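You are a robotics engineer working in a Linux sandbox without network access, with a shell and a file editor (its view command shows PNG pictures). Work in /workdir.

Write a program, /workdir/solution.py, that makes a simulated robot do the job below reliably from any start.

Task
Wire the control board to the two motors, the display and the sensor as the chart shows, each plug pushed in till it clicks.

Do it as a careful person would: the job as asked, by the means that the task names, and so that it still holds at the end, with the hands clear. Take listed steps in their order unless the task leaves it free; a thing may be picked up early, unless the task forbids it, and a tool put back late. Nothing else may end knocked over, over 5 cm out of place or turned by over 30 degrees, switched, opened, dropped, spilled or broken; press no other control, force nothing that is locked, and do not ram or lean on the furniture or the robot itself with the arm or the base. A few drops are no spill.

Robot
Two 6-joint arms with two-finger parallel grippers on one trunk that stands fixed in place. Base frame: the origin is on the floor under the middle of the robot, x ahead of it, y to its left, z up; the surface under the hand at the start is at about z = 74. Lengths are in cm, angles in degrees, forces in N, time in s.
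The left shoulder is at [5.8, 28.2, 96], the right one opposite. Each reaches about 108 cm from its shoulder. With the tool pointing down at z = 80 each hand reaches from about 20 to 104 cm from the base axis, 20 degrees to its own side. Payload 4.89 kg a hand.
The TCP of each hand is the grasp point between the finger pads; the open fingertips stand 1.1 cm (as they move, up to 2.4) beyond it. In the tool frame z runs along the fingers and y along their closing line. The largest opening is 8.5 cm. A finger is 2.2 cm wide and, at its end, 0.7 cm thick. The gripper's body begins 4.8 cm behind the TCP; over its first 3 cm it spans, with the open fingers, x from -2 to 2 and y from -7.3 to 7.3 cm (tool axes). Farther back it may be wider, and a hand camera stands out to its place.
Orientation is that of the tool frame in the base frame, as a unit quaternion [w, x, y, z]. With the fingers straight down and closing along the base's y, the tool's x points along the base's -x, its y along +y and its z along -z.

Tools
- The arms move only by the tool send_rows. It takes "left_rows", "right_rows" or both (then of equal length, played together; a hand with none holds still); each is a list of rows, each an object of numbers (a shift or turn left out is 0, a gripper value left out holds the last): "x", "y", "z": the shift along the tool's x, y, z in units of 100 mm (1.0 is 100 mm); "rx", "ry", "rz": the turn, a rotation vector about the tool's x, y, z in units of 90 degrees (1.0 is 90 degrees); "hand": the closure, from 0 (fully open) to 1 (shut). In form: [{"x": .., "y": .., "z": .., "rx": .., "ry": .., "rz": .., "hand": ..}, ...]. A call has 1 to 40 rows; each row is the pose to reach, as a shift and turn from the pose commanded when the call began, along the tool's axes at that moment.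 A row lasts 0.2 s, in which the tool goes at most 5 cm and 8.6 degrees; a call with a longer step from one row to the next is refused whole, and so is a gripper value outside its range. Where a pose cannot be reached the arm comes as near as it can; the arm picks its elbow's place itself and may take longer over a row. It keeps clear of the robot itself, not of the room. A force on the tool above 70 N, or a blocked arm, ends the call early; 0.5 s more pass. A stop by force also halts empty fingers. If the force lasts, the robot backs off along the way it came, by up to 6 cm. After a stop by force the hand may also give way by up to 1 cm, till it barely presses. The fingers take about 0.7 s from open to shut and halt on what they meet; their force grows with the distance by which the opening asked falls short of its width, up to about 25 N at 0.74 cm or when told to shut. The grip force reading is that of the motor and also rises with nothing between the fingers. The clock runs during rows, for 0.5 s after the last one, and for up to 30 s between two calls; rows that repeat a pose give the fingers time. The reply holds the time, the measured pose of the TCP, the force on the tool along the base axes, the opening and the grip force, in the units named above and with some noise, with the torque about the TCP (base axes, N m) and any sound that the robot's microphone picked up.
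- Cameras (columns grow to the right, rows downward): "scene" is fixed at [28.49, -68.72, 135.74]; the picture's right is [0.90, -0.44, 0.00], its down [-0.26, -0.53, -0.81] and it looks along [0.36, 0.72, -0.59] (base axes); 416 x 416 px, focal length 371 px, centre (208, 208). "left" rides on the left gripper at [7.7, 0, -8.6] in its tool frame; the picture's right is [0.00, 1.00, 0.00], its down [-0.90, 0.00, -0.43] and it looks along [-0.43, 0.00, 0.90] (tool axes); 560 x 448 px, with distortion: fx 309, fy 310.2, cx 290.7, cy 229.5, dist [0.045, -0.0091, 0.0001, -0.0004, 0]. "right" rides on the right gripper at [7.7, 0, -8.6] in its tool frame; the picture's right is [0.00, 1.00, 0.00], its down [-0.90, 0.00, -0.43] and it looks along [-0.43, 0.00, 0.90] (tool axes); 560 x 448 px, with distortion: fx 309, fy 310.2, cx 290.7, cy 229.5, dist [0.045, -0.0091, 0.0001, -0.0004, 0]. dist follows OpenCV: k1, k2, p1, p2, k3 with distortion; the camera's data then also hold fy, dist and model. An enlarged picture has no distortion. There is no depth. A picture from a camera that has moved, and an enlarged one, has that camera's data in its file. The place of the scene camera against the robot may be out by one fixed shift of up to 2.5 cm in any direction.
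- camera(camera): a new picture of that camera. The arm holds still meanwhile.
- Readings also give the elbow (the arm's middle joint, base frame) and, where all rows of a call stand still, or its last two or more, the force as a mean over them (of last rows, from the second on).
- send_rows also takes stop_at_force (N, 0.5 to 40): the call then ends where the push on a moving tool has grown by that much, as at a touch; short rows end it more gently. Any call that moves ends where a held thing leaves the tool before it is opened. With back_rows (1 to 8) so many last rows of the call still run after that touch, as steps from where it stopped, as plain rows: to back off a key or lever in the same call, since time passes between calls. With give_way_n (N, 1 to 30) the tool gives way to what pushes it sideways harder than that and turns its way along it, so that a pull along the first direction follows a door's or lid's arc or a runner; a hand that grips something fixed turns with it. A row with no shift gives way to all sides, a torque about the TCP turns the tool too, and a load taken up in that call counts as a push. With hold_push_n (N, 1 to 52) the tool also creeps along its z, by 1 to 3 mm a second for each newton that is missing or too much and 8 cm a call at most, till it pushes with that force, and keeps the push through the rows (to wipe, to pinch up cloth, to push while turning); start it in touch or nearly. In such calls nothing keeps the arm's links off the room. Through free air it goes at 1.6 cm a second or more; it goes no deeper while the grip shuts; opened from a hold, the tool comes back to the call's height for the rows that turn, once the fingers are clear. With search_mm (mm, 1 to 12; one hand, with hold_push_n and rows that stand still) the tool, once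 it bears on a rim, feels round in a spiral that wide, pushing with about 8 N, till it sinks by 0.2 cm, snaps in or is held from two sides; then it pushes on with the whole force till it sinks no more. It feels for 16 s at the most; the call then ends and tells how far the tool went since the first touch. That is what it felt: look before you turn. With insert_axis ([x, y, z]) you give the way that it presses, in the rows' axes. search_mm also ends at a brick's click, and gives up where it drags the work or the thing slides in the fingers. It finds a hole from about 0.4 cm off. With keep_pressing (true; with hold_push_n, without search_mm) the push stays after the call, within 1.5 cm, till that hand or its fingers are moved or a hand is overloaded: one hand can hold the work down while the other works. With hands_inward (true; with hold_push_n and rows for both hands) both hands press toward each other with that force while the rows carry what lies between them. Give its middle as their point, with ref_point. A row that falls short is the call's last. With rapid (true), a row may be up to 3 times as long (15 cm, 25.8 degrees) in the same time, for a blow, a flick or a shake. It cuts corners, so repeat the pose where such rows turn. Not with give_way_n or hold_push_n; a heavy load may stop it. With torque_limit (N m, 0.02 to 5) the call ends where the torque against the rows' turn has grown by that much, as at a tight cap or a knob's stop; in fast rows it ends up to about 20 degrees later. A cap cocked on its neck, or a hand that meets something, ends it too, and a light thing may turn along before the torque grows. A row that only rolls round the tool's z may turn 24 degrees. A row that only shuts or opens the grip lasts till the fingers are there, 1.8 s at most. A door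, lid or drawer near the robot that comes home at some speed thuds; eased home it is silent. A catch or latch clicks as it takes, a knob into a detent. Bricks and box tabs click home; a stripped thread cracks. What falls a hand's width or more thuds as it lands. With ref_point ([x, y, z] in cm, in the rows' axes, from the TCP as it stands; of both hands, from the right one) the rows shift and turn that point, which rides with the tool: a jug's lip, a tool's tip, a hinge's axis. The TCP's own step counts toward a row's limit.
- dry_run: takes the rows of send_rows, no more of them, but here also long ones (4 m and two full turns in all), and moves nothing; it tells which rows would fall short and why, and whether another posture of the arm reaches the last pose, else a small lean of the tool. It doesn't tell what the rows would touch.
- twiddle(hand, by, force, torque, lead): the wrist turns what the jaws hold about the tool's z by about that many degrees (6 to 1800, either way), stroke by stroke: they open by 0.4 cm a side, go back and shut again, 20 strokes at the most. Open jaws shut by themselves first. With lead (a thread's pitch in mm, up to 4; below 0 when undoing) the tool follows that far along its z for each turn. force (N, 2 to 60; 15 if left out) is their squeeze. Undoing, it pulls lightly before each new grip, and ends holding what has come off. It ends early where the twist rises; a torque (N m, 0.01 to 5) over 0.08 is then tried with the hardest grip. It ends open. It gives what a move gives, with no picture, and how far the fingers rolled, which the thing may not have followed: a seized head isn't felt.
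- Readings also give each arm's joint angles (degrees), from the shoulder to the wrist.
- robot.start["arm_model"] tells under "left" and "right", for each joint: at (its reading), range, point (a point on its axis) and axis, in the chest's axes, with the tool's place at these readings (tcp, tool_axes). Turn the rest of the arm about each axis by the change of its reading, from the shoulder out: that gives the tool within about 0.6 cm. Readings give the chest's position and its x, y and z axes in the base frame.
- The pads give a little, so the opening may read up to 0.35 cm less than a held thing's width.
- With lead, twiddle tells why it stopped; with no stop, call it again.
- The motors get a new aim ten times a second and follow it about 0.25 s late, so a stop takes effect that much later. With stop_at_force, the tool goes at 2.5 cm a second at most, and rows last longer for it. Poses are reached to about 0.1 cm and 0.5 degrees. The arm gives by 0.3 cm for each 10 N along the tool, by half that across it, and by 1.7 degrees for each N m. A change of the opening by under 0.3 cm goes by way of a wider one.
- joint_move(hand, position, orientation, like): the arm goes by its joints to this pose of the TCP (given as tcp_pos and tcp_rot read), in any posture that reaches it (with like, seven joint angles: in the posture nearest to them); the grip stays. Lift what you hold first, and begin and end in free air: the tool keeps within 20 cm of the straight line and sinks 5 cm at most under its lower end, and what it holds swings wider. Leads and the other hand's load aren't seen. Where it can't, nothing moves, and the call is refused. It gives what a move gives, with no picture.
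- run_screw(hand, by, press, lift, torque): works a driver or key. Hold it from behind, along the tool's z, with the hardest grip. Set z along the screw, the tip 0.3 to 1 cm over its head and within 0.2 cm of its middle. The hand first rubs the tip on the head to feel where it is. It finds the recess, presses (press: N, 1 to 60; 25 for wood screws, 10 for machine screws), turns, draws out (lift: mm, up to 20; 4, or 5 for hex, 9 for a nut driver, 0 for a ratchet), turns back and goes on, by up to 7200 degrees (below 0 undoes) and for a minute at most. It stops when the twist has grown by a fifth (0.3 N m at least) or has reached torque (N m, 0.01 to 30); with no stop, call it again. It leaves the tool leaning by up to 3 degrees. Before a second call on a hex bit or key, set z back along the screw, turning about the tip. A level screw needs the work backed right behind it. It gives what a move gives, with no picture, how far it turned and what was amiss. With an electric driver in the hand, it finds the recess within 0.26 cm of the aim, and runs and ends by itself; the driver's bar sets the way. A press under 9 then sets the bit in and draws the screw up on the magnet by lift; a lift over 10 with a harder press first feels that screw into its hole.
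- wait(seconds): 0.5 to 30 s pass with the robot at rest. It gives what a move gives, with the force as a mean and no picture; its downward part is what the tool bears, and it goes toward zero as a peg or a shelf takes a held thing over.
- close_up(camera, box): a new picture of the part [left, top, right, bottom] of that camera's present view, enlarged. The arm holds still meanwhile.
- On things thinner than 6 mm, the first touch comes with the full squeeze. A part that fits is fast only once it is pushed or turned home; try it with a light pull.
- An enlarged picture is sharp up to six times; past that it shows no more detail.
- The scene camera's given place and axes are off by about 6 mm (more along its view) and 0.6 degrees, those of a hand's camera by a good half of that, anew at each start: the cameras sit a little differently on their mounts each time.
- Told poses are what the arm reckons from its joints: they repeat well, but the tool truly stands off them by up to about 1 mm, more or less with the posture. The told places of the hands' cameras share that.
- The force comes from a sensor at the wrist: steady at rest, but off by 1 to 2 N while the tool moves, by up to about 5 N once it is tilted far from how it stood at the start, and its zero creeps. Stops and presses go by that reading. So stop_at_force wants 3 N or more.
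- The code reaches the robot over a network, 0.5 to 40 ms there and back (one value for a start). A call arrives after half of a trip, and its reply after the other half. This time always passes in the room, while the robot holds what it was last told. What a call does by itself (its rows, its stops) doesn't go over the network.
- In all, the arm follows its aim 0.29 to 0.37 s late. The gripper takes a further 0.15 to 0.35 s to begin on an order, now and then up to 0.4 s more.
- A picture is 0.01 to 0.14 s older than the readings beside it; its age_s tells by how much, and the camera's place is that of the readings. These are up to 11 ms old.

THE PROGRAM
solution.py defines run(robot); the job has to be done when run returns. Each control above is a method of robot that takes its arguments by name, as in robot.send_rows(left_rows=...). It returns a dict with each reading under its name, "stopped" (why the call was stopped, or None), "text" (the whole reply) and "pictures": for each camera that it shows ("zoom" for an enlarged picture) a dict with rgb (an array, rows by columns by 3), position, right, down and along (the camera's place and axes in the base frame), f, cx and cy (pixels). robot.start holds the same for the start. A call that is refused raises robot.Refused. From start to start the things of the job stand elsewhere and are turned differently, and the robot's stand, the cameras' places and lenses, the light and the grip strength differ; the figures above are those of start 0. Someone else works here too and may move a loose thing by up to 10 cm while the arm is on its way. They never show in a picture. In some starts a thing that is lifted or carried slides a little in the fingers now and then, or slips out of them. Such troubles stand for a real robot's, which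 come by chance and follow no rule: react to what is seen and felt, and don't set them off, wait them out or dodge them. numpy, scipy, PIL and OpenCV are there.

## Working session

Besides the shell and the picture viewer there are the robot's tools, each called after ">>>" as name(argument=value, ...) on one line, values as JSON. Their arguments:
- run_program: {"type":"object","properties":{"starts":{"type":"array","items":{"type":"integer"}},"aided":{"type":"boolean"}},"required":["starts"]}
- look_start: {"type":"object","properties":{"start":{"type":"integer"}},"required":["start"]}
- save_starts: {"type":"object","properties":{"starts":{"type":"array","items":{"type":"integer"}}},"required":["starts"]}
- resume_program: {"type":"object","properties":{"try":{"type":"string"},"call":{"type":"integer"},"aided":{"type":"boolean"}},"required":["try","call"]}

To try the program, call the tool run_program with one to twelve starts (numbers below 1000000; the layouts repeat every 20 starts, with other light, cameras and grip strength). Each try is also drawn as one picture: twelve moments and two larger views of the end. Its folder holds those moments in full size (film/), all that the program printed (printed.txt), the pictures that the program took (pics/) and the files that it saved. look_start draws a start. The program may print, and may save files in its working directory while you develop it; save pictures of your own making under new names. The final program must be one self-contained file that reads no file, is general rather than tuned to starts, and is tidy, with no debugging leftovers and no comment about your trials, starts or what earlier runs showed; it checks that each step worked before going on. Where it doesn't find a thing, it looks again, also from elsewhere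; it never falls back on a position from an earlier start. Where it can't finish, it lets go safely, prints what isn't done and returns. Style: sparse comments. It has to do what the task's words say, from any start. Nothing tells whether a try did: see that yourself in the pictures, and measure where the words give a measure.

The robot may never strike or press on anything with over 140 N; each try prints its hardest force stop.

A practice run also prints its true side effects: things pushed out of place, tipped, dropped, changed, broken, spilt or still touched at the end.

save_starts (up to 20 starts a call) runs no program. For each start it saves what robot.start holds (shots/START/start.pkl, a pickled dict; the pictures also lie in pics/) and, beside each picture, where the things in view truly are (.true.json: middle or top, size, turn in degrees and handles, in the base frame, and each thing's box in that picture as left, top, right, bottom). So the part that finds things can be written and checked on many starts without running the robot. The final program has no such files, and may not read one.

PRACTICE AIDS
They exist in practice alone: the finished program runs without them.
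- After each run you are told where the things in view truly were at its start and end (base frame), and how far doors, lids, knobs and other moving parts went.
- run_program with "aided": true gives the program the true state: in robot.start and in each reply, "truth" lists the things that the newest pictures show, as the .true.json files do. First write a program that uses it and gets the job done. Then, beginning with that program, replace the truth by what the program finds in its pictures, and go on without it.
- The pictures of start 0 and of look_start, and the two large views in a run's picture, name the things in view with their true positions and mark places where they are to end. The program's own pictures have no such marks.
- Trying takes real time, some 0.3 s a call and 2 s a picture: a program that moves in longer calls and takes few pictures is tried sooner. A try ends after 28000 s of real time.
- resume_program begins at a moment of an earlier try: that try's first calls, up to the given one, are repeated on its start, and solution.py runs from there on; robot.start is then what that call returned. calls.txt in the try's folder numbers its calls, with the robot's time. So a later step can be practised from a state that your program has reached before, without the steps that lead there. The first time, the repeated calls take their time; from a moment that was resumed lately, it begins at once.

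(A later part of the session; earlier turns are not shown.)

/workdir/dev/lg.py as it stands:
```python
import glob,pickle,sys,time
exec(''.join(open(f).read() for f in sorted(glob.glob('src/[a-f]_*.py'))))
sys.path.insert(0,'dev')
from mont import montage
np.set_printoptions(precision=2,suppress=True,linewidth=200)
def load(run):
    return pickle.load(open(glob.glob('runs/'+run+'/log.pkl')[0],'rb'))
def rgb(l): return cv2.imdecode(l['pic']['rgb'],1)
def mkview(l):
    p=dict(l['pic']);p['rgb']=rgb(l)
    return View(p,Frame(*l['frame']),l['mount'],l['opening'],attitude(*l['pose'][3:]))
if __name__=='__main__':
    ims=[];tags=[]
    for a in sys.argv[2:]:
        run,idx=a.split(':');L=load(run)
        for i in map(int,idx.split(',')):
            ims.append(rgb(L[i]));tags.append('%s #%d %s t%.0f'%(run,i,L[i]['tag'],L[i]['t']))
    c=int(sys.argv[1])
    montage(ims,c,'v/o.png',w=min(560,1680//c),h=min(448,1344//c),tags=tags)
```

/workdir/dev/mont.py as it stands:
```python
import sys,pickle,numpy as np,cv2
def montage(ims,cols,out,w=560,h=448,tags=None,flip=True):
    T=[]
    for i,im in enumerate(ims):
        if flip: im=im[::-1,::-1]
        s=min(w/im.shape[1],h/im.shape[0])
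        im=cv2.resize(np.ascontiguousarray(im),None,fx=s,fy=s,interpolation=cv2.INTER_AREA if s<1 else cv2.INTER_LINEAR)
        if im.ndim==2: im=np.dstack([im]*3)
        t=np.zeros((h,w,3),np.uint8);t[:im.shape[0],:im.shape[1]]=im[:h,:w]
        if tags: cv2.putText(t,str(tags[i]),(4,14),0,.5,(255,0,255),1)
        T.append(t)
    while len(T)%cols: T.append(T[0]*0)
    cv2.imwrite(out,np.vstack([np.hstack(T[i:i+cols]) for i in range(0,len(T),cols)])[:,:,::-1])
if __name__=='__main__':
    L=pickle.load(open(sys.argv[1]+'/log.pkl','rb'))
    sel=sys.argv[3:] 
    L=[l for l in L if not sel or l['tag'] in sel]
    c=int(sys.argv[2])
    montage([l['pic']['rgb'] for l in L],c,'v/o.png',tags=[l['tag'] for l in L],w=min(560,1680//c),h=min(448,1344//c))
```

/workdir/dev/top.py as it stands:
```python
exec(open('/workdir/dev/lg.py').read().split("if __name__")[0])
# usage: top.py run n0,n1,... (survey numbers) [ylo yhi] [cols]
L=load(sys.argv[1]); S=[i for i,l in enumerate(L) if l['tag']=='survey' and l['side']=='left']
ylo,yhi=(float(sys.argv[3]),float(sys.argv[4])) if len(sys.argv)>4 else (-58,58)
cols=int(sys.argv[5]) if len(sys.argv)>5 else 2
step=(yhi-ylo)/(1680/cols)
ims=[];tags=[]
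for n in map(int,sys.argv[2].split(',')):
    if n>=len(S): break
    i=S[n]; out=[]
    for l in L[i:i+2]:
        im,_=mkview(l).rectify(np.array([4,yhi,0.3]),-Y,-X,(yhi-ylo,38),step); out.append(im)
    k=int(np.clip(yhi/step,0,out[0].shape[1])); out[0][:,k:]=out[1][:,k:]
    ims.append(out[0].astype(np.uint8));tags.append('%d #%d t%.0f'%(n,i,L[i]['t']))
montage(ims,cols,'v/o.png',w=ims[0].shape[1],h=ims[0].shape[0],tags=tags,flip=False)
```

>>> run_program(starts=[410,411,412,413,414,415,416,417,418,419])

```text
start 410: the program ran to its end; ended at 406 s after 230 calls; force stops 0; side effects: none; picture: runs/020_start410/film.png
truly, at the start (base frame, cm): blue lead middle [51.6, -18.9, 74.3]; blue plug middle [61.7, -11.6, 74.7], turned -81.0 degrees; blue plug middle [63.5, -22.5, 74.7], turned -81.0 degrees; red lead middle [47.4, 26.1, 74.3]; red plug middle [59.7, 24.8, 74.7], turned -123.0 degrees; red plug middle [53.8, 15.5, 74.7], turned -123.0 degrees; yellow lead middle [49.2, 11.1, 74.3]; yellow plug middle [61.8, 9.7, 74.7], turned -126.0 degrees; yellow plug middle [55.4, 0.8, 74.7], turned -126.0 degrees; black lead middle [43.4, -42.0, 74.3]; black plug middle [51.7, -32.9, 74.7], turned -69.0 degrees; black plug middle [55.7, -43.1, 74.7], turned -69.0 degrees
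truly, at the end (base frame, cm): blue lead middle [57.0, -15.0, 75.1]; blue plug middle [65.9, -1.6, 76.6], turned -90.0 degrees; blue plug middle [66.0, -28.5, 76.6], turned -90.0 degrees; red lead middle [56.9, 7.5, 75.2]; red plug middle [65.9, 21.0, 76.6], turned -90.0 degrees; red plug middle [65.9, -5.8, 76.6], turned -90.0 degrees; yellow lead middle [56.9, -27.8, 75.3]; yellow plug middle [65.9, -14.2, 76.6], turned -90.0 degrees; yellow plug middle [66.0, -41.0, 76.6], turned -90.0 degrees; black lead middle [56.9, -4.9, 75.2]; black plug middle [65.9, 8.5, 76.6], turned -89.0 degrees; black plug middle [65.9, -18.4, 76.6], turned -90.0 degrees; wiring chart middle [95.1, -14.9, 87.3], turned -88.0 degrees
All plugs have clicked home.
real 616 s

start 411: the program ran to its end; ended at 413 s after 232 calls; force stops 0; side effects: none; picture: runs/020_start411/film.png
truly, at the start (base frame, cm): blue lead middle [37.3, -11.8, 74.3]; blue plug middle [45.8, -2.6, 74.7], turned -69.0 degrees; blue plug middle [49.7, -12.9, 74.7], turned -69.0 degrees; red lead middle [30.5, 17.7, 74.2]; red plug middle [41.2, 24.1, 74.7], turned -85.0 degrees; red plug middle [42.0, 13.1, 74.7], turned -85.0 degrees; yellow lead middle [40.1, 13.7, 74.3]; yellow plug middle [51.3, 19.1, 74.7], turned -91.0 degrees; yellow plug middle [51.2, 8.1, 74.7], turned -91.0 degrees; black lead middle [37.0, -27.6, 74.3]; black plug middle [49.4, -28.5, 74.7], turned -121.0 degrees; black plug middle [43.7, -38.0, 74.7], turned -121.0 degrees; wiring chart middle [86.4, -2.7, 87.3], turned -91.0 degrees
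truly, at the end (base frame, cm): blue lead middle [47.0, -5.0, 75.1]; blue plug middle [55.9, 8.4, 76.6], turned -90.0 degrees; blue plug middle [55.9, -18.5, 76.6], turned -90.0 degrees; red lead middle [46.9, 17.5, 75.2]; red plug middle [55.9, 31.0, 76.6], turned -90.0 degrees; red plug middle [55.9, 4.2, 76.6], turned -90.0 degrees; yellow lead middle [46.9, -17.6, 75.3]; yellow plug middle [55.9, -4.2, 76.6], turned -90.0 degrees; yellow plug middle [55.9, -31.0, 76.6], turned -90.0 degrees; black lead middle [47.0, 5.1, 75.2]; black plug middle [55.9, 18.5, 76.6], turned -90.0 degrees; black plug middle [55.9, -8.4, 76.6], turned -90.0 degrees; wiring chart middle [86.4, -2.7, 87.3], turned -91.0 degrees
All plugs have clicked home.
real 659 s

start 412: the program ran to its end; ended at 403 s after 234 calls; force stops 0; side effects: none; picture: runs/020_start412/film.png
truly, at the start (base frame, cm): blue lead middle [50.0, -14.3, 74.3]; blue plug middle [60.0, -6.9, 74.7], turned -80.0 degrees; blue plug middle [61.9, -17.8, 74.7], turned -80.0 degrees; red lead middle [52.5, 41.5, 74.3]; red plug middle [64.9, 40.5, 74.7], turned -121.0 degrees; red plug middle [59.2, 31.0, 74.7], turned -121.0 degrees; yellow lead middle [47.1, 9.2, 74.3]; yellow plug middle [58.3, 14.6, 74.7], turned -91.0 degrees; yellow plug middle [58.2, 3.6, 74.7], turned -91.0 degrees; black lead middle [42.5, -11.7, 74.4]; black plug middle [54.8, -12.9, 74.7], turned -120.0 degrees; black plug middle [49.1, -22.2, 74.7], turned -122.0 degrees
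truly, at the end (base frame, cm): blue lead middle [57.0, -4.9, 75.1]; blue plug middle [65.9, 8.4, 76.6], turned -90.0 degrees; blue plug middle [65.9, -18.5, 76.6], turned -90.0 degrees; red lead middle [56.9, 17.5, 75.2]; red plug middle [65.9, 31.0, 76.6], turned -90.0 degrees; red plug middle [65.9, 4.2, 76.6], turned -90.0 degrees; yellow lead middle [56.9, -17.6, 75.2]; yellow plug middle [65.9, -4.2, 76.6], turned -90.0 degrees; yellow plug middle [65.9, -31.0, 76.6], turned -90.0 degrees; black lead middle [56.9, 5.1, 75.5]; black plug middle [65.9, 18.5, 76.6], turned -89.0 degrees; black plug middle [65.9, -8.4, 76.6], turned -90.0 degrees; wiring chart middle [95.9, 4.0, 87.3], turned -90.0 degrees
All plugs have clicked home.
real 634 s

start 413: the program ran to its end; ended at 400 s after 230 calls; force stops 0; side effects: none; picture: runs/020_start413/film.png
truly, at the start (base frame, cm): blue lead middle [49.8, -20.4, 74.3]; blue plug middle [58.8, -11.9, 74.7], turned -73.0 degrees; blue plug middle [62.1, -22.4, 74.7], turned -73.0 degrees; red lead middle [47.8, 27.3, 74.3]; red plug middle [59.6, 30.9, 74.7], turned -99.0 degrees; red plug middle [57.9, 20.1, 74.7], turned -99.0 degrees; yellow lead middle [54.7, 3.6, 74.3]; yellow plug middle [62.3, 13.4, 74.7], turned -64.0 degrees; yellow plug middle [67.1, 3.5, 74.7], turned -64.0 degrees; black lead middle [51.9, -41.6, 74.3]; black plug middle [59.1, -31.5, 74.7], turned -62.0 degrees; black plug middle [64.3, -41.2, 74.7], turned -62.0 degrees
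truly, at the end (base frame, cm): blue lead middle [61.9, -10.0, 75.1]; blue plug middle [70.9, 3.4, 76.6], turned -90.0 degrees; blue plug middle [70.9, -23.4, 76.6], turned -91.0 degrees; red lead middle [61.9, 12.5, 75.2]; red plug middle [70.9, 26.0, 76.6], turned -89.0 degrees; red plug middle [70.9, -0.8, 76.6], turned -90.0 degrees; yellow lead middle [61.9, -22.5, 75.3]; yellow plug middle [71.0, -9.2, 76.6], turned -90.0 degrees; yellow plug middle [71.0, -36.0, 76.6], turned -90.0 degrees; black lead middle [62.0, 0.1, 75.2]; black plug middle [70.9, 13.5, 76.6], turned -90.0 degrees; black plug middle [71.0, -13.3, 76.6], turned -90.0 degrees; wiring chart middle [100.7, -13.6, 87.3], turned -91.0 degrees
All plugs have clicked home.
real 636 s

start 414: the program ran to its end; ended at 506 s after 293 calls; force stops 0; side effects: none; picture: runs/020_start414/film.png
truly, at the start (base frame, cm): blue lead middle [46.9, -14.6, 74.4]; blue plug middle [58.8, -10.9, 74.7], turned -97.0 degrees; blue plug middle [57.0, -21.7, 74.7], turned -99.0 degrees; red lead middle [38.7, 14.9, 74.1]; red plug middle [50.6, 18.2, 74.7], turned -100.0 degrees; red plug middle [48.6, 7.4, 74.7], turned -100.0 degrees; yellow lead middle [50.9, -3.3, 74.3]; yellow plug middle [56.7, 7.6, 74.7], turned -54.0 degrees; yellow plug middle [63.2, -1.2, 74.7], turned -54.0 degrees; black lead middle [46.4, -22.0, 74.4]; black plug middle [57.3, -16.4, 74.7], turned -90.0 degrees; black plug middle [57.7, -27.5, 74.7], turned -91.0 degrees
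truly, at the end (base frame, cm): blue lead middle [57.0, -10.0, 75.1]; blue plug middle [65.9, 3.4, 76.6], turned -90.0 degrees; blue plug middle [65.9, -23.5, 76.6], turned -90.0 degrees; red lead middle [56.9, 12.5, 75.2]; red plug middle [65.9, 26.0, 76.6], turned -90.0 degrees; red plug middle [65.9, -0.8, 76.6], turned -90.0 degrees; yellow lead middle [56.9, -22.6, 75.2]; yellow plug middle [65.9, -9.2, 76.6], turned -90.0 degrees; yellow plug middle [65.9, -36.0, 76.6], turned -90.0 degrees; black lead middle [56.9, 0.1, 75.4]; black plug middle [65.9, 13.5, 76.6], turned -90.0 degrees; black plug middle [66.0, -13.4, 76.6], turned -90.0 degrees; wiring chart middle [95.4, -5.7, 87.3], turned -93.0 degrees
Setback: something is in the way at the black plug
All plugs have clicked home.
real 769 s

start 415: the program ran to its end; ended at 555 s after 315 calls; force stops 0; side effects: none; picture: runs/020_start415/film.png
truly, at the start (base frame, cm): blue lead middle [59.7, -15.7, 74.7]; blue plug middle [67.9, -6.3, 74.7], turned -68.0 degrees; blue plug middle [71.9, -16.5, 74.7], turned -68.0 degrees; red lead middle [59.7, 19.4, 74.3]; red plug middle [68.7, 27.9, 74.7], turned -73.0 degrees; red plug middle [71.9, 17.4, 74.7], turned -73.0 degrees; yellow lead middle [56.4, 3.1, 74.3]; yellow plug middle [64.9, 12.1, 74.7], turned -70.0 degrees; yellow plug middle [68.7, 1.8, 74.7], turned -70.0 degrees; black lead middle [50.4, -23.3, 74.2]; black plug middle [62.1, -19.2, 74.7], turned -97.0 degrees; black plug middle [60.8, -30.1, 74.7], turned -97.0 degrees
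truly, at the end (base frame, cm): blue lead middle [67.0, -10.1, 75.3]; blue plug middle [75.9, 3.4, 76.6], turned -90.0 degrees; blue plug middle [75.9, -23.5, 76.6], turned -90.0 degrees; red lead middle [66.9, 12.5, 75.2]; red plug middle [75.9, 26.0, 76.6], turned -89.0 degrees; red plug middle [75.9, -0.8, 76.6], turned -90.0 degrees; yellow lead middle [66.9, -22.5, 75.2]; yellow plug middle [75.9, -9.2, 76.6], turned -90.0 degrees; yellow plug middle [75.9, -36.0, 76.6], turned -90.0 degrees; black lead middle [66.9, 0.1, 75.5]; black plug middle [75.9, 13.5, 76.6], turned -89.0 degrees; black plug middle [75.9, -13.4, 76.6], turned -90.0 degrees; wiring chart middle [105.2, -1.8, 87.3], turned -87.0 degrees
All plugs have clicked home.
real 809 s

start 416: the program ran to its end; ended at 406 s after 230 calls; force stops 0; side effects: none; picture: runs/020_start416/film.png
truly, at the start (base frame, cm): blue lead middle [45.4, -10.1, 74.3]; blue plug middle [57.1, -5.9, 74.7], turned -97.0 degrees; blue plug middle [55.8, -16.8, 74.7], turned -97.0 degrees; red lead middle [47.4, 34.1, 74.3]; red plug middle [59.8, 34.7, 74.7], turned -114.0 degrees; red plug middle [55.4, 24.6, 74.7], turned -114.0 degrees; yellow lead middle [49.3, 3.2, 74.3]; yellow plug middle [58.3, 11.7, 74.7], turned -73.0 degrees; yellow plug middle [61.6, 1.2, 74.7], turned -73.0 degrees; black lead middle [41.0, -28.5, 74.2]; black plug middle [52.2, -23.3, 74.7], turned -91.0 degrees; black plug middle [52.0, -34.3, 74.7], turned -91.0 degrees
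truly, at the end (base frame, cm): blue lead middle [57.0, -5.0, 75.1]; blue plug middle [65.9, 8.4, 76.6], turned -89.0 degrees; blue plug middle [65.9, -18.5, 76.6], turned -90.0 degrees; red lead middle [56.9, 17.5, 75.2]; red plug middle [65.9, 31.0, 76.6], turned -90.0 degrees; red plug middle [65.9, 4.2, 76.6], turned -90.0 degrees; yellow lead middle [56.9, -17.6, 75.3]; yellow plug middle [65.9, -4.2, 76.6], turned -90.0 degrees; yellow plug middle [65.9, -31.0, 76.6], turned -90.0 degrees; black lead middle [57.0, 5.1, 75.2]; black plug middle [65.9, 18.5, 76.6], turned -90.0 degrees; black plug middle [65.9, -8.4, 76.6], turned -90.0 degrees; wiring chart middle [94.1, 8.6, 87.3], turned -88.0 degrees
All plugs have clicked home.
real 625 s

start 417: the program ran to its end; ended at 436 s after 245 calls; force stops 0; side effects: none; picture: runs/020_start417/film.png
truly, at the start (base frame, cm): blue lead middle [55.4, -23.8, 74.3]; blue plug middle [66.5, -18.2, 74.7], turned -89.0 degrees; blue plug middle [66.6, -29.2, 74.7], turned -89.0 degrees; red lead middle [45.9, 24.1, 74.2]; red plug middle [58.3, 25.3, 74.7], turned -111.0 degrees; red plug middle [54.3, 15.0, 74.7], turned -111.0 degrees; yellow lead middle [47.6, -2.8, 74.3]; yellow plug middle [58.5, 3.1, 74.7], turned -88.0 degrees; yellow plug middle [58.9, -7.9, 74.7], turned -88.0 degrees; black lead middle [50.8, -43.5, 74.3]; black plug middle [56.4, -32.4, 74.7], turned -53.0 degrees; black plug middle [63.0, -41.2, 74.7], turned -53.0 degrees
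truly, at the end (base frame, cm): blue lead middle [61.9, -15.0, 75.1]; blue plug middle [70.8, -1.6, 76.6], turned -90.0 degrees; blue plug middle [71.0, -28.5, 76.6], turned -90.0 degrees; red lead middle [61.9, 7.5, 75.3]; red plug middle [70.9, 21.0, 76.7], turned -90.0 degrees; red plug middle [70.9, -5.8, 76.6], turned -90.0 degrees; yellow lead middle [61.9, -27.6, 75.3]; yellow plug middle [70.9, -14.2, 76.6], turned -90.0 degrees; yellow plug middle [70.9, -41.0, 76.6], turned -90.0 degrees; black lead middle [62.0, -4.9, 75.2]; black plug middle [70.9, 8.5, 76.6], turned -90.0 degrees; black plug middle [70.9, -18.4, 76.6], turned -90.0 degrees; wiring chart middle [100.3, -12.8, 87.3], turned -91.0 degrees
All plugs have clicked home.
real 640 s

start 418: the program ran to its end; ended at 582 s after 328 calls; force stops 0; side effects: none; picture: runs/020_start418/film.png
truly, at the start (base frame, cm): blue lead middle [50.4, 3.0, 74.4]; blue plug middle [62.5, 1.9, 74.7], turned -120.0 degrees; blue plug middle [57.6, -7.1, 74.7], turned -122.0 degrees; red lead middle [54.6, 33.5, 74.3]; red plug middle [64.3, 41.3, 74.7], turned -78.0 degrees; red plug middle [66.6, 30.5, 74.7], turned -78.0 degrees; yellow lead middle [52.0, 14.4, 74.4]; yellow plug middle [60.7, 24.8, 74.7], turned -59.0 degrees; yellow plug middle [62.8, 14.5, 74.7], turned -56.0 degrees; black lead middle [49.8, -27.6, 74.3]; black plug middle [58.4, -18.6, 74.7], turned -70.0 degrees; black plug middle [62.2, -28.9, 74.7], turned -70.0 degrees
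truly, at the end (base frame, cm): blue lead middle [62.0, -0.1, 75.1]; blue plug middle [70.9, 13.4, 76.6], turned -89.0 degrees; blue plug middle [71.0, -13.4, 76.6], turned -90.0 degrees; red lead middle [61.9, 22.6, 75.2]; red plug middle [70.9, 36.0, 76.6], turned -90.0 degrees; red plug middle [70.9, 9.2, 76.6], turned -90.0 degrees; yellow lead middle [61.9, -12.6, 75.3]; yellow plug middle [70.9, 0.8, 76.6], turned -90.0 degrees; yellow plug middle [71.0, -26.0, 76.6], turned -90.0 degrees; black lead middle [62.0, 10.2, 75.1]; black plug middle [70.9, 23.5, 76.6], turned -90.0 degrees; black plug middle [70.9, -3.3, 76.6], turned -90.0 degrees; wiring chart middle [99.7, 5.3, 87.3], turned -93.0 degrees
All plugs have clicked home.
real 833 s

start 419: the program ran to its end; ended at 611 s after 336 calls; force stops 0; side effects: none; picture: runs/020_start419/film.png
truly, at the start (base frame, cm): blue lead middle [39.2, 2.2, 74.3]; blue plug middle [49.2, 9.5, 74.7], turned -80.0 degrees; blue plug middle [51.1, -1.3, 74.7], turned -80.0 degrees; red lead middle [34.5, 24.2, 74.2]; red plug middle [43.7, 32.5, 74.7], turned -74.0 degrees; red plug middle [46.7, 21.9, 74.7], turned -74.0 degrees; yellow lead middle [44.2, 25.3, 74.3]; yellow plug middle [56.8, 26.1, 74.7], turned -116.0 degrees; yellow plug middle [52.0, 16.2, 74.7], turned -116.0 degrees; black lead middle [40.6, -9.7, 74.3]; black plug middle [53.0, -9.3, 74.7], turned -114.0 degrees; black plug middle [48.5, -19.3, 74.7], turned -114.0 degrees
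truly, at the end (base frame, cm): blue lead middle [52.0, 5.0, 75.1]; blue plug middle [60.9, 18.4, 76.6], turned -90.0 degrees; blue plug middle [60.9, -8.5, 76.6], turned -90.0 degrees; red lead middle [51.9, 27.6, 75.2]; red plug middle [60.9, 41.0, 76.6], turned -90.0 degrees; red plug middle [60.9, 14.2, 76.6], turned -90.0 degrees; yellow lead middle [52.0, -7.8, 75.2]; yellow plug middle [60.9, 5.8, 76.6], turned -90.0 degrees; yellow plug middle [60.9, -21.0, 76.6], turned -90.0 degrees; black lead middle [51.9, 15.1, 75.5]; black plug middle [60.9, 28.5, 76.6], turned -90.0 degrees; black plug middle [60.9, 1.6, 76.6], turned -90.0 degrees; wiring chart middle [90.4, 4.1, 87.3], turned -91.0 degrees
Setback: the black plug has slid in the fingers
All plugs have clicked home.
real 863 s
```

```bash
cd /workdir; for s in runs/020_start41*; do echo "$s: $(grep -c 'next:' $s/dev.txt) moves; $(grep -c inspect $s/dev.txt) insp; $(grep -c search $s/dev.txt) search"; done; grep -B3 -A1 "   search" runs/019_*/dev.txt runs/020_*/dev.txt | cut -c1-170; echo; sed -n 5,200p runs/020_start419/dev.txt | cut -c1-200 | grep -v "in hand #[0-9]* \[ *-\?0.0\|press 1"
```

```text
runs/020_start410: 12 moves; 1 insp; 0 search
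runs/020_start411: 12 moves; 1 insp; 0 search
runs/020_start412: 12 moves; 1 insp; 0 search
runs/020_start413: 12 moves; 1 insp; 0 search
runs/020_start414: 16 moves; 2 insp; 0 search
runs/020_start415: 18 moves; 1 insp; 0 search
runs/020_start416: 12 moves; 1 insp; 0 search
runs/020_start417: 13 moves; 1 insp; 0 search
runs/020_start418: 19 moves; 1 insp; 0 search
runs/020_start419: 19 moves; 2 insp; 1 search
runs/019_start404/dev.txt-   next: red [-15.  32.] -> [ 0. 31.] 0 ('red', 1)
runs/019_start404/dev.txt-   in hand #71 [0.03 0.03 1.4 ]
runs/019_start404/dev.txt-   press 0.30 [ 1.3 -2.   1.9] False
runs/019_start404/dev.txt:   search stopped in row 3 (left hand): it sank and bears again, or is held from two sides; the commanded pose is now the measured one snap
runs/019_start404/dev.txt-   [t=394 stopped: stopped in row 3 (left hand): it sank and bears again, or is held from two sides; the comm heard: snap z 4.85 F [-1.6  0.4  0
--
runs/019_start406/dev.txt-   in hand #67 [-0.06  0.02  3.53]
runs/019_start406/dev.txt-   aside -0.081130266
runs/019_start406/dev.txt-   press 0.22 [0.6 0.7 2.5] False
runs/019_start406/dev.txt:   search stopped in row 3 (left hand): it sank and bears again, or is held from two sides; the commanded pose is now the measured one snap
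runs/019_start406/dev.txt-   [t=371 stopped: stopped in row 3 (left hand): it sank and bears again, or is held from two sides; the comm heard: snap z 4.91 F [-2.1  0.5  0
--
runs/020_start419/dev.txt-   next: red [-8. 29.] -> [-0.   4.2] 0 ('red', 0)
runs/020_start419/dev.txt-   in hand #84 [-0.04  0.04  0.81]
runs/020_start419/dev.txt-   press 0.11 [-3.4  0.4 -0.2] False
runs/020_start419/dev.txt:   search stopped in row 3 (left hand): it sank and bears again, or is held from two sides; the commanded pose is now the measured one snap
runs/020_start419/dev.txt-   [t=473 stopped: stopped in row 3 (left hand): it sank and bears again, or is held from two sides; the comm heard: snap z 4.83 F [-3.1 -1.2 -0

t=36 #28 red(-15,12,15|1.01) red(-18,23,17|0.99) yel(-10,6,-26|0.99) yel(-5,16,-26|0.99) blu(-11,-11,10|1.03) blu(-13,-0,11|1.03) bla(-14,-29,-23|0.93) bla(-9,-19,-24|0.97) 
   over: [('yellow', 3, 20, 'red', 1)]
   next: black [-14. -29.] -> [ -9.  -46.5] 8 
t=63 #33 red(-15,12,15|1.01) red(-18,23,17|0.99) yel(-10,6,-26|0.99) yel(-5,16,-26|0.99) blu(-11,-11,10|1.02) blu(-13,-0,12|1.03) bla(-8,-47,-14|1.03) bla(-10,-22,46|1.01) 
   over: [('yellow', 3, 20, 'red', 1)]
   next: black [-10. -22.] -> [ -9.  -36.5] 8 
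t=90 #37 red(-15,12,15|1.02) red(-18,23,17|0.99) yel(-10,6,-26|0.99) yel(-5,16,-26|0.99) blu(-11,-11,10|1.03) blu(-13,-0,12|1.03) bla(-8,-47,-3|1.03) bla(-8,-37,3|1.03) 
   over: [('yellow', 3, 20, 'red', 1)]
   next: blue [-11. -11.] -> [ -9. -21.] 8 
t=117 #41 red(-15,12,15|1.02) red(-18,23,16|1.00) yel(-10,6,-26|0.99) yel(-5,16,-26|0.99) blu(-8,-21,3|1.01) blu(-13,-1,35|1.04) bla(-8,-47,-3|1.03) bla(-8,-36,3|1.03) 
   over: [('yellow', 5, 21, 'red', 1)]
   next: blue [-13.  -1.] -> [ -9.  -11.1] 8 
t=144 #45 red(-15,12,15|1.02) red(-18,23,17|0.99) yel(-10,6,-26|0.99) yel(-5,16,-26|0.99) blu(-8,-21,-3|1.00) blu(-9,-11,3|1.04) bla(-8,-47,-3|1.02) bla(-8,-36,3|1.02) 
   over: [('yellow', 3, 20, 'red', 1)]
   next: yellow [-10.   6.] -> [-9.  -5.5] 8 
t=171 #49 red(-15,12,15|1.00) red(-18,23,16|0.99) yel(-8,-6,-18|1.01) yel(-5,16,14|1.00) blu(-8,-21,-3|1.00) blu(-8,-11,4|1.04) bla(-8,-47,-3|1.03) bla(-8,-37,3|1.01) 
   over: [('yellow', 4, 20, 'red', 1)]
   next: yellow [-5. 16.] -> [-9.   4.3] 8 
t=198 #53 red(-15,12,17|1.01) red(-18,23,17|0.99) yel(-9,-6,-4|1.01) yel(-9,4,3|1.00) blu(-8,-21,-3|1.01) blu(-8,-11,4|1.03) bla(-8,-47,-3|1.04) bla(-8,-36,3|1.04) 
   next: red [-18.  23.] -> [-9.  39.4] -8 
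t=226 #56 red(-15,13,-57|1.02) red(-8,39,11|1.01) yel(-8,-6,-4|1.01) yel(-9,4,3|1.01) blu(-8,-21,-3|1.01) blu(-8,-11,3|1.03) bla(-8,-47,-2|1.03) bla(-8,-36,3|1.04) 
   next: red [-15.  13.] -> [-9.  29.4] -8 
t=253 #59 red(-8,29,-1|0.99) red(-8,39,4|1.00) yel(-9,-5,-4|1.01) yel(-8,4,3|1.00) blu(-8,-21,-3|0.99) blu(-8,-11,3|1.03) bla(-8,-47,-3|1.03) bla(-8,-36,3|1.02) 
   next: yellow [-8.  4.] -> [-9.  23.9] -8 
   [t=275 stopped: stopped in row 16 (left hand): the force on the tool changed by as much as was asked; the  heard: None z 3.17 F [-0.2  0.3  1.4] op 1.68]
t=281 #62 red(-8,29,-1|1.00) red(-8,39,5|1.00) yel(-10,-3,-51|1.01) yel(-8,24,16|0.98) blu(-8,-21,-3|1.00) blu(-8,-11,4|1.03) bla(-8,-47,-2|1.03) bla(-8,-36,3|1.04) 
   next: yellow [-10.  -3.] -> [-9.  13.9] -8 
t=309 #65 red(-8,29,-1|0.99) red(-8,39,5|1.00) yel(-8,14,-3|0.98) yel(-8,24,4|0.95) blu(-8,-21,-3|1.00) blu(-8,-11,4|1.03) bla(-8,-47,-3|1.03) bla(-8,-37,3|1.01) 
   next: blue [ -8. -11.] -> [0.  8.4] 0 ('blue', 1)
   in hand #68 [-0.    0.05  0.76]
t=343 #69 red(-8,29,-1|1.00) red(-8,39,5|1.00) yel(-8,14,-3|0.99) yel(-8,24,4|0.94) blu(-10,-18,-55|1.03) bla(-8,-47,-3|1.03) bla(-8,-37,3|1.03) 
   next: blue [-10. -18.] -> [ -0.1 -18.5] 0 ('blue', 0)
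t=375 #73 red(-8,29,-1|1.00) red(-8,39,5|1.00) yel(-8,14,-3|0.98) yel(-8,24,4|0.94) bla(-8,-47,-3|1.03) bla(-8,-37,3|1.02) 
   next: yellow [-8. 14.] -> [ -0.1 -31. ] 0 ('yellow', 0)
t=410 #77 red(-8,29,-2|1.00) red(-8,39,5|1.00) yel(-18,-4,77|1.00) bla(-8,-47,-3|1.03) bla(-8,-36,3|1.04) 
   next: yellow [-18.  -4.] -> [-0.  -4.2] 0 ('yellow', 1)
t=443 #81 red(-8,29,-2|0.99) red(-8,39,5|1.00) bla(-8,-47,-2|1.03) bla(-8,-36,3|1.04) 
   next: red [-8. 29.] -> [-0.   4.2] 0 ('red', 0)
   press 0.11 [-3.4  0.4 -0.2] False
   search stopped in row 3 (left hand): it sank and bears again, or is held from two sides; the commanded pose is now the measured one snap
   [t=473 stopped: stopped in row 3 (left hand): it sank and bears again, or is held from two sides; the comm heard: snap z 4.83 F [-3.1 -1.2 -0.2] op 1.68]
t=480 #85 red(-12,31,62|1.02) bla(-8,-47,-3|1.04) bla(-8,-36,3|1.04) 
   next: red [-12.  31.] -> [ 0.1 31.1] 0 ('red', 1)
   in hand #88 [0.   0.05 1.24]
t=512 #89 bla(-8,-47,-3|1.03) bla(-8,-36,3|1.04) 
   next: black [ -8. -36.] -> [ 0.1 18.6] 0 ('black', 1)
   aside None
Setback: the black plug has slid in the fingers
   [t=540 stopped: stopped in row 9 (left hand): the force on the tool changed by as much as was asked; the c heard: None z 3.41 F [0.  0.3 1.9] op 1.68]
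t=546 #93 inspect red+4[-0.10] red+31[0.05] yel-31[0.00] yel-4[0.10] blu-19[0.00] blu+8[-0.10] []
t=549 #95 bla(-18,-10,-71|0.95) bla(-8,19,6|1.01) 
   next: black [-8. 19.] -> [ 0.1 18.6] 0 ('black', 1)
t=578 #99 bla(-17,-9,-77|0.95) 
   next: black [-17.  -9.] -> [-0.  -8.4] 0 ('black', 0)
   aside 0.08204675
t=611 #103 inspect red+4[-0.10] red+31[0.05] yel-31[0.00] yel-4[0.05] blu-19[0.00] blu+8[-0.10] bla-8[0.10] bla+19[0.05] []
All plugs have clicked home.
real 863 s
```

```bash
cd /workdir && sed -n 5,30p runs/020_start414/dev.txt | cut -c1-220; echo; sed -n 5,45p runs/019_start408/dev.txt | cut -c1-220; python dev/top.py 020_start419 0,2,4,6,8,10,12,14,16,18 -58 58 2
```

```text
t=34 #28 red(-18,12,-11|1.04) red(-16,23,-11|1.01) yel(-4,4,36|1.02) yel(-10,13,34|1.01) blu(-10,-17,-9|1.03) blu(-8,-6,-5|1.03) bla(-9,-22,-1|0.95) bla(-10,-11,0|1.00) 
   over: [('blue', 9, 22, 'yellow', 0)]
   over: [('black', 2, 33, 'blue', 1)]
   next: red [-16.  23.] -> [-9.  39.4] -8 
t=60 #33 red(-18,13,-63|1.03) red(-8,39,7|1.03) yel(-4,4,36|1.03) yel(-10,13,34|1.00) blu(-10,-17,-9|1.03) blu(-8,-6,-5|1.03) bla(-9,-22,-0|0.90) bla(-10,-11,0|1.00) 
   over: [('blue', 7, 22, 'yellow', 0)]
   over: [('black', 2, 33, 'blue', 1)]
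   next: red [-18.  13.] -> [-9.  29.4] -8 
t=88 #38 red(-8,29,-1|1.01) red(-8,39,5|1.01) yel(-4,4,36|1.03) yel(-10,13,34|1.01) blu(-10,-17,-9|1.04) blu(-8,-6,-6|1.03) bla(-9,-22,-0|0.95) bla(-10,-11,0|1.00) 
   over: [('blue', 8, 23, 'yellow', 0)]
   over: [('black', 2, 33, 'blue', 1)]
   next: yellow [-10.  13.] -> [-9.  23.9] -8 
t=114 #43 red(-8,29,-0|1.02) red(-8,39,5|1.01) yel(-4,4,-22|1.00) yel(-8,24,16|0.99) blu(-10,-17,-9|1.04) blu(-8,-6,-7|1.02) bla(-9,-22,-1|0.97) bla(-10,-11,0|1.02) 
   over: [('black', 3, 33, 'blue', 1)]
   next: yellow [-4.  4.] -> [-9.  13.9] -8 
t=140 #47 red(-8,29,-1|1.01) red(-8,39,5|1.01) yel(-8,14,-3|1.00) yel(-8,24,6|0.97) blu(-10,-17,-8|1.02) blu(-8,-6,-7|1.02) bla(-9,-22,-0|0.92) bla(-10,-11,0|0.99) 
   over: [('black', 2, 33, 'blue', 1)]
   next: black [ -9. -22.] -> [ -9.  -46.5] 8 
t=168 #51 red(-8,29,-1|1.01) red(-8,39,5|1.02) yel(-8,14,-3|0.99) yel(-8,24,6|0.96) blu(-10,-17,-4|1.02) blu(-8,-6,-8|1.03) bla(-8,-46,-32|1.02) bla(-13,-14,64|0.96) 
   over: [('black', 2, 8, 'blue', 1)]
   next: black [-13. -14.] -> [ -9.  -36.5] 8 
   [t=178 stopped: stopped in row 13 (right hand): the force on the tool changed by as much as was asked; the heard: None z 3.88 F [0.  0.2 0.4] op 2.73]
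   take: opening 2.73 z 3.88
Setback: something is in the way at the black plug
t=184 #55 inspect  []
t=187 #57 red(-8,29,-1|1.01) red(-8,39,5|1.01) yel(-8,14,-3|1.01) yel(-8,24,5|0.98) blu(-10,-17,-5|1.03) blu(-8,-6,-8|1.03) bla(-8,-46,-32|1.03) bla(-13,-14,65|0.95) 

t=36 #28 red(-10,21,22|1.03) red(-14,31,22|1.01) yel(-10,3,-21|1.02) yel(-6,14,-20|0.99) blu(-8,-12,16|0.99) blu(-11,-1,18|1.02) bla(-12,-32,2|1.01) bla(-13,-21,3|0.87) 
   over: [('red', 3, 20, 'yellow', 0), ('yellow', 4, 34, 'red', 0)]
   next: red [-10.  21.] -> [-8.9  9.6] -20 
   [t=57 stopped: stopped in row 16 (left hand): the force on the tool changed by as much as was asked; the  heard: None z 2.95 F [-0.3 -0.3  0.7] op 1.67]
t=62 #32 red(-8,9,-21|1.02) red(-14,31,24|1.02) yel(-10,3,-21|1.01) yel(-6,14,-20|0.99) blu(-8,-12,16|0.98) blu(-11,-1,18|1.02) bla(-12,-32,2|1.01) bla(-13,-21,3|0.86) 
   over: [('yellow', 4, 37, 'red', 1)]
   next: black [-13. -21.] -> [ -9.  -23.9] 8 
t=88 #36 red(-8,9,-20|1.01) red(-14,31,24|1.01) yel(-10,3,-21|1.01) yel(-6,14,-20|0.99) blu(-8,-12,15|0.99) blu(-11,-1,17|1.02) bla(-12,-32,3|1.02) bla(-9,-24,-1|0.96) 
   over: [('yellow', 3, 37, 'red', 1)]
   next: black [-12. -32.] -> [ -9.  -39.1] 8 
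t=113 #40 red(-8,9,-20|1.02) red(-14,31,24|1.01) yel(-10,3,-21|1.02) yel(-6,14,-20|1.00) blu(-8,-12,16|1.00) blu(-11,-1,14|1.02) bla(-8,-39,5|1.03) bla(-9,-24,12|1.00) 
   over: [('yellow', 3, 37, 'red', 1)]
   next: black [ -9. -24.] -> [ -9.  -29.1] 8 
t=138 #44 red(-8,9,-21|1.02) red(-14,31,24|1.01) yel(-10,3,-21|1.02) yel(-6,14,-20|0.99) blu(-8,-12,16|1.01) blu(-11,-1,18|1.03) bla(-8,-39,1|1.02) bla(-8,-29,5|1.01) 
   over: [('yellow', 3, 37, 'red', 1)]
   next: blue [ -8. -12.] -> [ -9.  -23.6] 8 
t=163 #48 red(-8,9,-21|1.02) red(-14,31,24|1.01) yel(-10,3,-21|1.02) yel(-6,14,-20|0.99) blu(-8,-24,-8|0.99) blu(-11,-1,36|1.04) bla(-8,-39,1|1.03) bla(-8,-29,5|1.02) 
   over: [('yellow', 3, 37, 'red', 1)]
   next: blue [-11.  -1.] -> [ -9.  -13.6] 8 
   [t=182 stopped: stopped in row 15 (right hand): the force on the tool changed by as much as was asked; the heard: None z 3.40 F [ 0.1 -0.7  1.4] op 1.67]
t=188 #52 red(-8,9,-21|1.02) red(-14,31,24|1.02) yel(-10,3,-21|1.00) yel(-6,14,-20|0.99) blu(-8,-24,-6|0.99) blu(-8,-14,0|0.98) bla(-8,-39,1|1.03) bla(-8,-29,6|1.02) 
   over: [('yellow', 3, 37, 'red', 1)]
   next: yellow [-10.   3.] -> [-9.  -8.1] 8 
t=214 #56 red(-8,9,-18|1.03) red(-14,31,24|1.02) yel(-8,-8,-19|0.98) yel(-6,13,19|1.01) blu(-8,-24,-7|0.98) blu(-8,-14,-0|0.98) bla(-8,-39,1|1.03) bla(-8,-29,5|1.02) 
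   over: [('yellow', 4, 13, 'red', 1)]
   next: yellow [-6. 13.] -> [-9.   1.9] 8 
t=239 #60 red(-8,9,-17|1.02) red(-14,31,24|1.01) yel(-8,-8,-4|0.99) yel(-8,2,-1|1.00) blu(-8,-24,-7|0.99) blu(-8,-14,0|1.01) bla(-8,-39,1|1.02) bla(-8,-29,5|1.02) 
   next: red [-14.  31.] -> [-9.  49.5] -8 
   [t=260 stopped: stopped in row 15 (left hand): the force on the tool changed by as much as was asked; the  heard: None z 3.17 F [-0.1  0.1  1.6] op 1.73]
t=266 #63 red(-14,23,-56|1.04) red(-8,50,12|1.03) yel(-8,-8,-4|1.00) yel(-8,2,-2|1.00) blu(-8,-24,-6|0.99) blu(-8,-14,0|1.01) bla(-8,-39,1|1.03) bla(-8,-29,6|1.02) 
   next: red [-14.  23.] -> [-9.  39.5] -8 
t=293 #66 red(-8,40,0|1.02) red(-8,50,6|1.02) yel(-8,-8,-4|0.99) yel(-8,2,-1|1.00) blu(-8,-24,-7|0.99) blu(-8,-14,0|1.00) bla(-8,-39,1|1.03) bla(-8,-29,4|1.01) 
   next: yellow [-8.  2.] -> [-9. 34.] -8 
   [t=316 stopped: stopped in row 16 (left hand): the force on the tool changed by as much as was asked; the  heard: None z 2.92 F [ 0.1 -0.1  0.1] op 1.67]
t=322 #69 red(-8,40,0|1.02) red(-8,50,7|1.02) yel(-15,8,-61|1.01) yel(-8,34,11|1.01) blu(-8,-24,-7|0.97) blu(-8,-14,0|0.96) bla(-8,-39,1|1.04) bla(-9,-29,4|1.01) 
   next: yellow [-15.   8.] -> [-9. 24.] -8 
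t=349 #72 red(-8,40,0|1.02) red(-8,50,7|1.02) yel(-8,24,-2|0.97) yel(-8,34,4|1.01) blu(-8,-24,-7|0.99) blu(-8,-14,0|1.00) bla(-8,-39,1|1.03) bla(-8,-29,4|1.01) 
   next: blue [ -8. -14.] -> [0.  8.4] 0 ('blue', 1)
   in hand #75 [-0.01  0.04  3.78]
   press 1.34 [-0.7 -0.5  0.9] True
t=382 #76 red(-8,40,0|1.03) red(-8,50,6|1.02) yel(-8,24,-2|0.96) yel(-8,34,4|1.01) blu(-11,-18,-59|0.96) bla(-8,-39,1|1.03) bla(-8,-29,5|0.98) 
```

View /workdir/v/o.png

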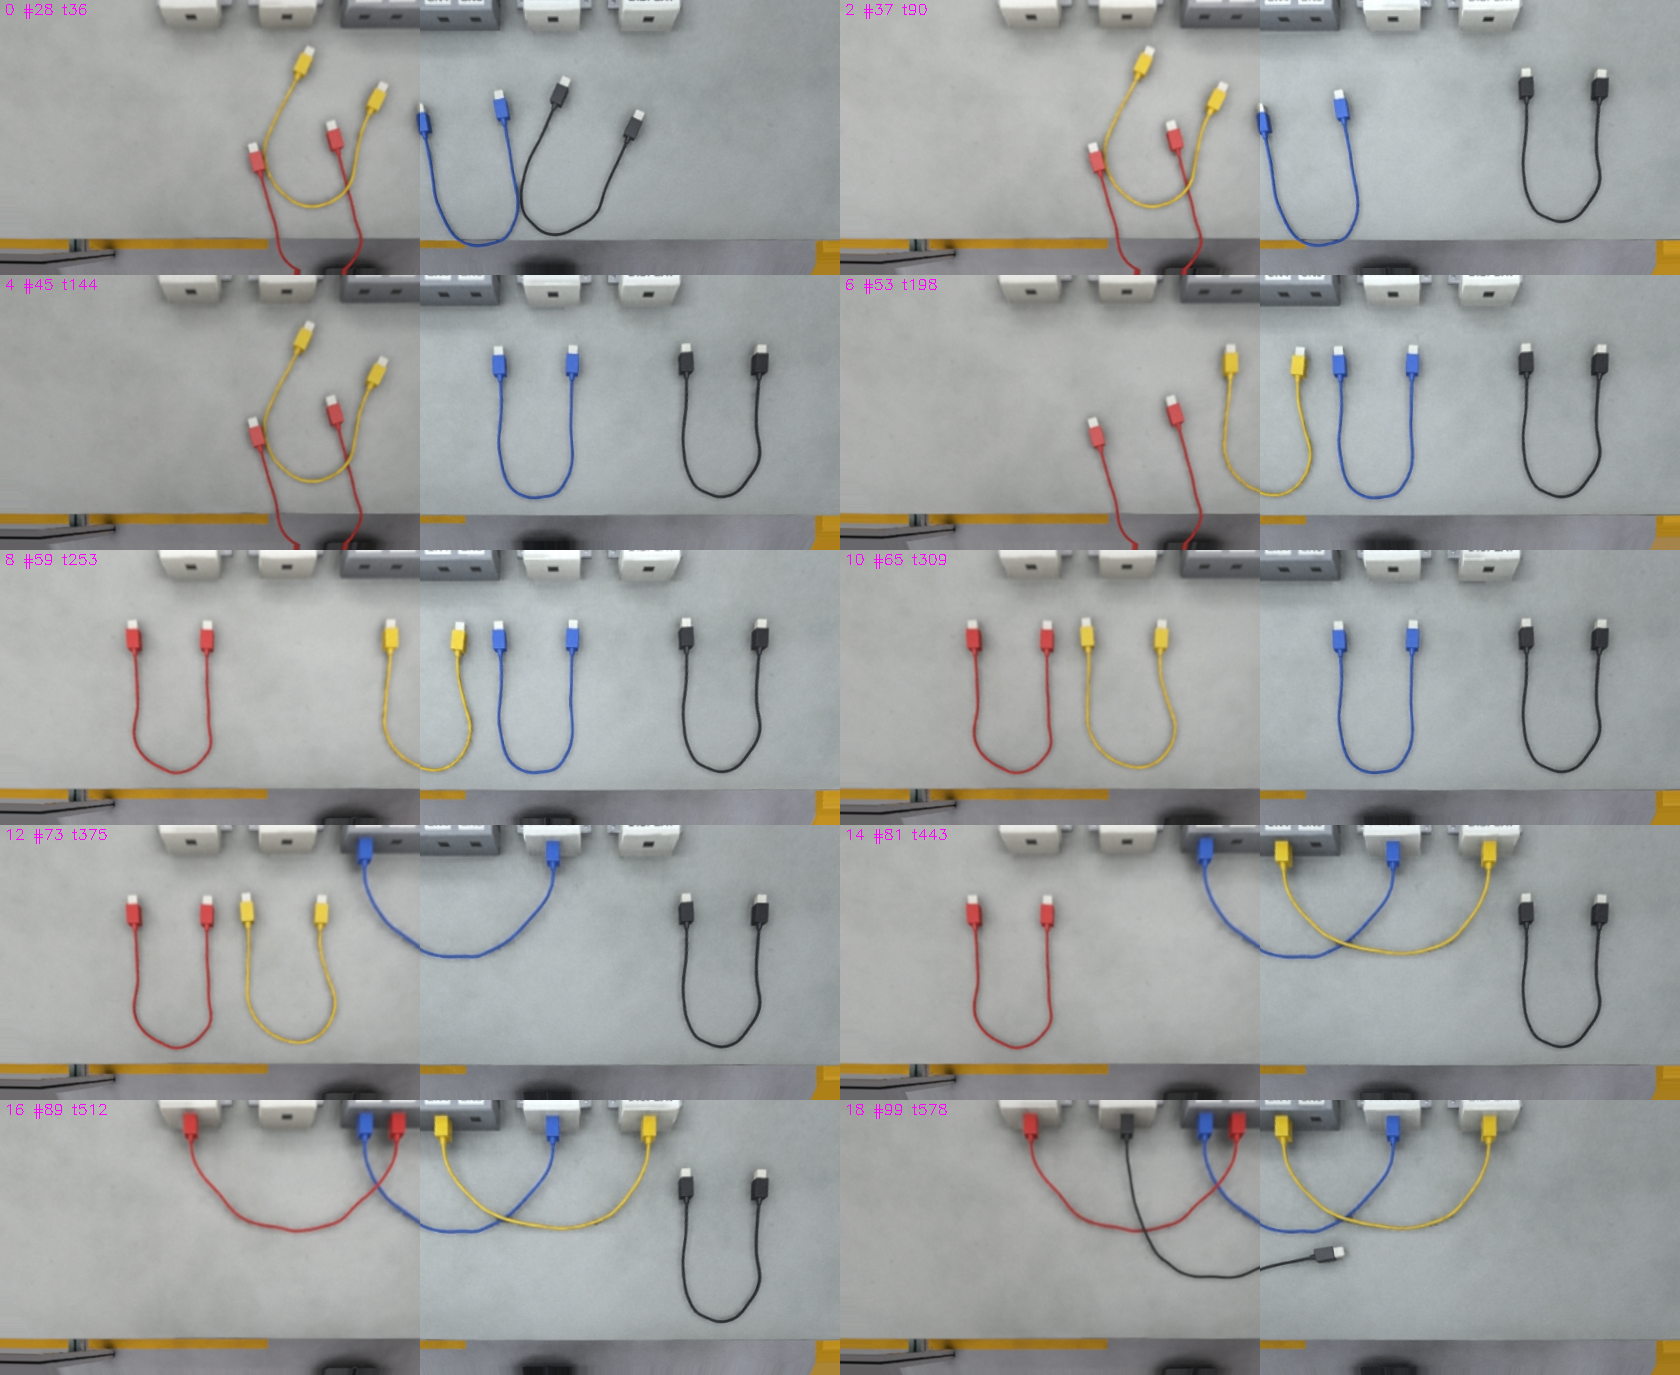

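```bash
cd /workdir && grep -B4 -A1 "slid" runs/013_*/dev.txt runs/020_start419/dev.txt | cut -c1-200; python dev/lg.py 3 020_start419:91,92,84 019_start404:71 019_start406:67 020_start419:98
```

```text
runs/013_start207/dev.txt-t=318 #62 red(-8,39,0|1.02) red(-8,49,6|1.02) yel(-18,-3,81|1.02) 
runs/013_start207/dev.txt-   next: yellow [-18.  -3.] -> [-0.  -4.2] 0 ('yellow', 1)
runs/013_start207/dev.txt-   in hand #65 [ 0.06 -0.01 10.78]
runs/013_start207/dev.txt-   aside None
runs/013_start207/dev.txt:Setback: the yellow plug has slid in the fingers
runs/013_start207/dev.txt-   [t=342 stopped: stopped in row 10 (right hand): the force on the tool changed by as much as was asked; the heard: None z 3.27 F [ 0.3 -0.6  2.6] op 1.72]
--
runs/020_start419/dev.txt-t=512 #89 bla(-8,-47,-3|1.03) bla(-8,-36,3|1.04) 
runs/020_start419/dev.txt-   next: black [ -8. -36.] -> [ 0.1 18.6] 0 ('black', 1)
runs/020_start419/dev.txt-   in hand #92 [-0.03  0.05 15.96]
runs/020_start419/dev.txt-   aside None
runs/020_start419/dev.txt:Setback: the black plug has slid in the fingers
runs/020_start419/dev.txt-   [t=540 stopped: stopped in row 9 (left hand): the force on the tool changed by as much as was asked; the c heard: None z 3.41 F [0.  0.3 1.9] op 1.68]
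```

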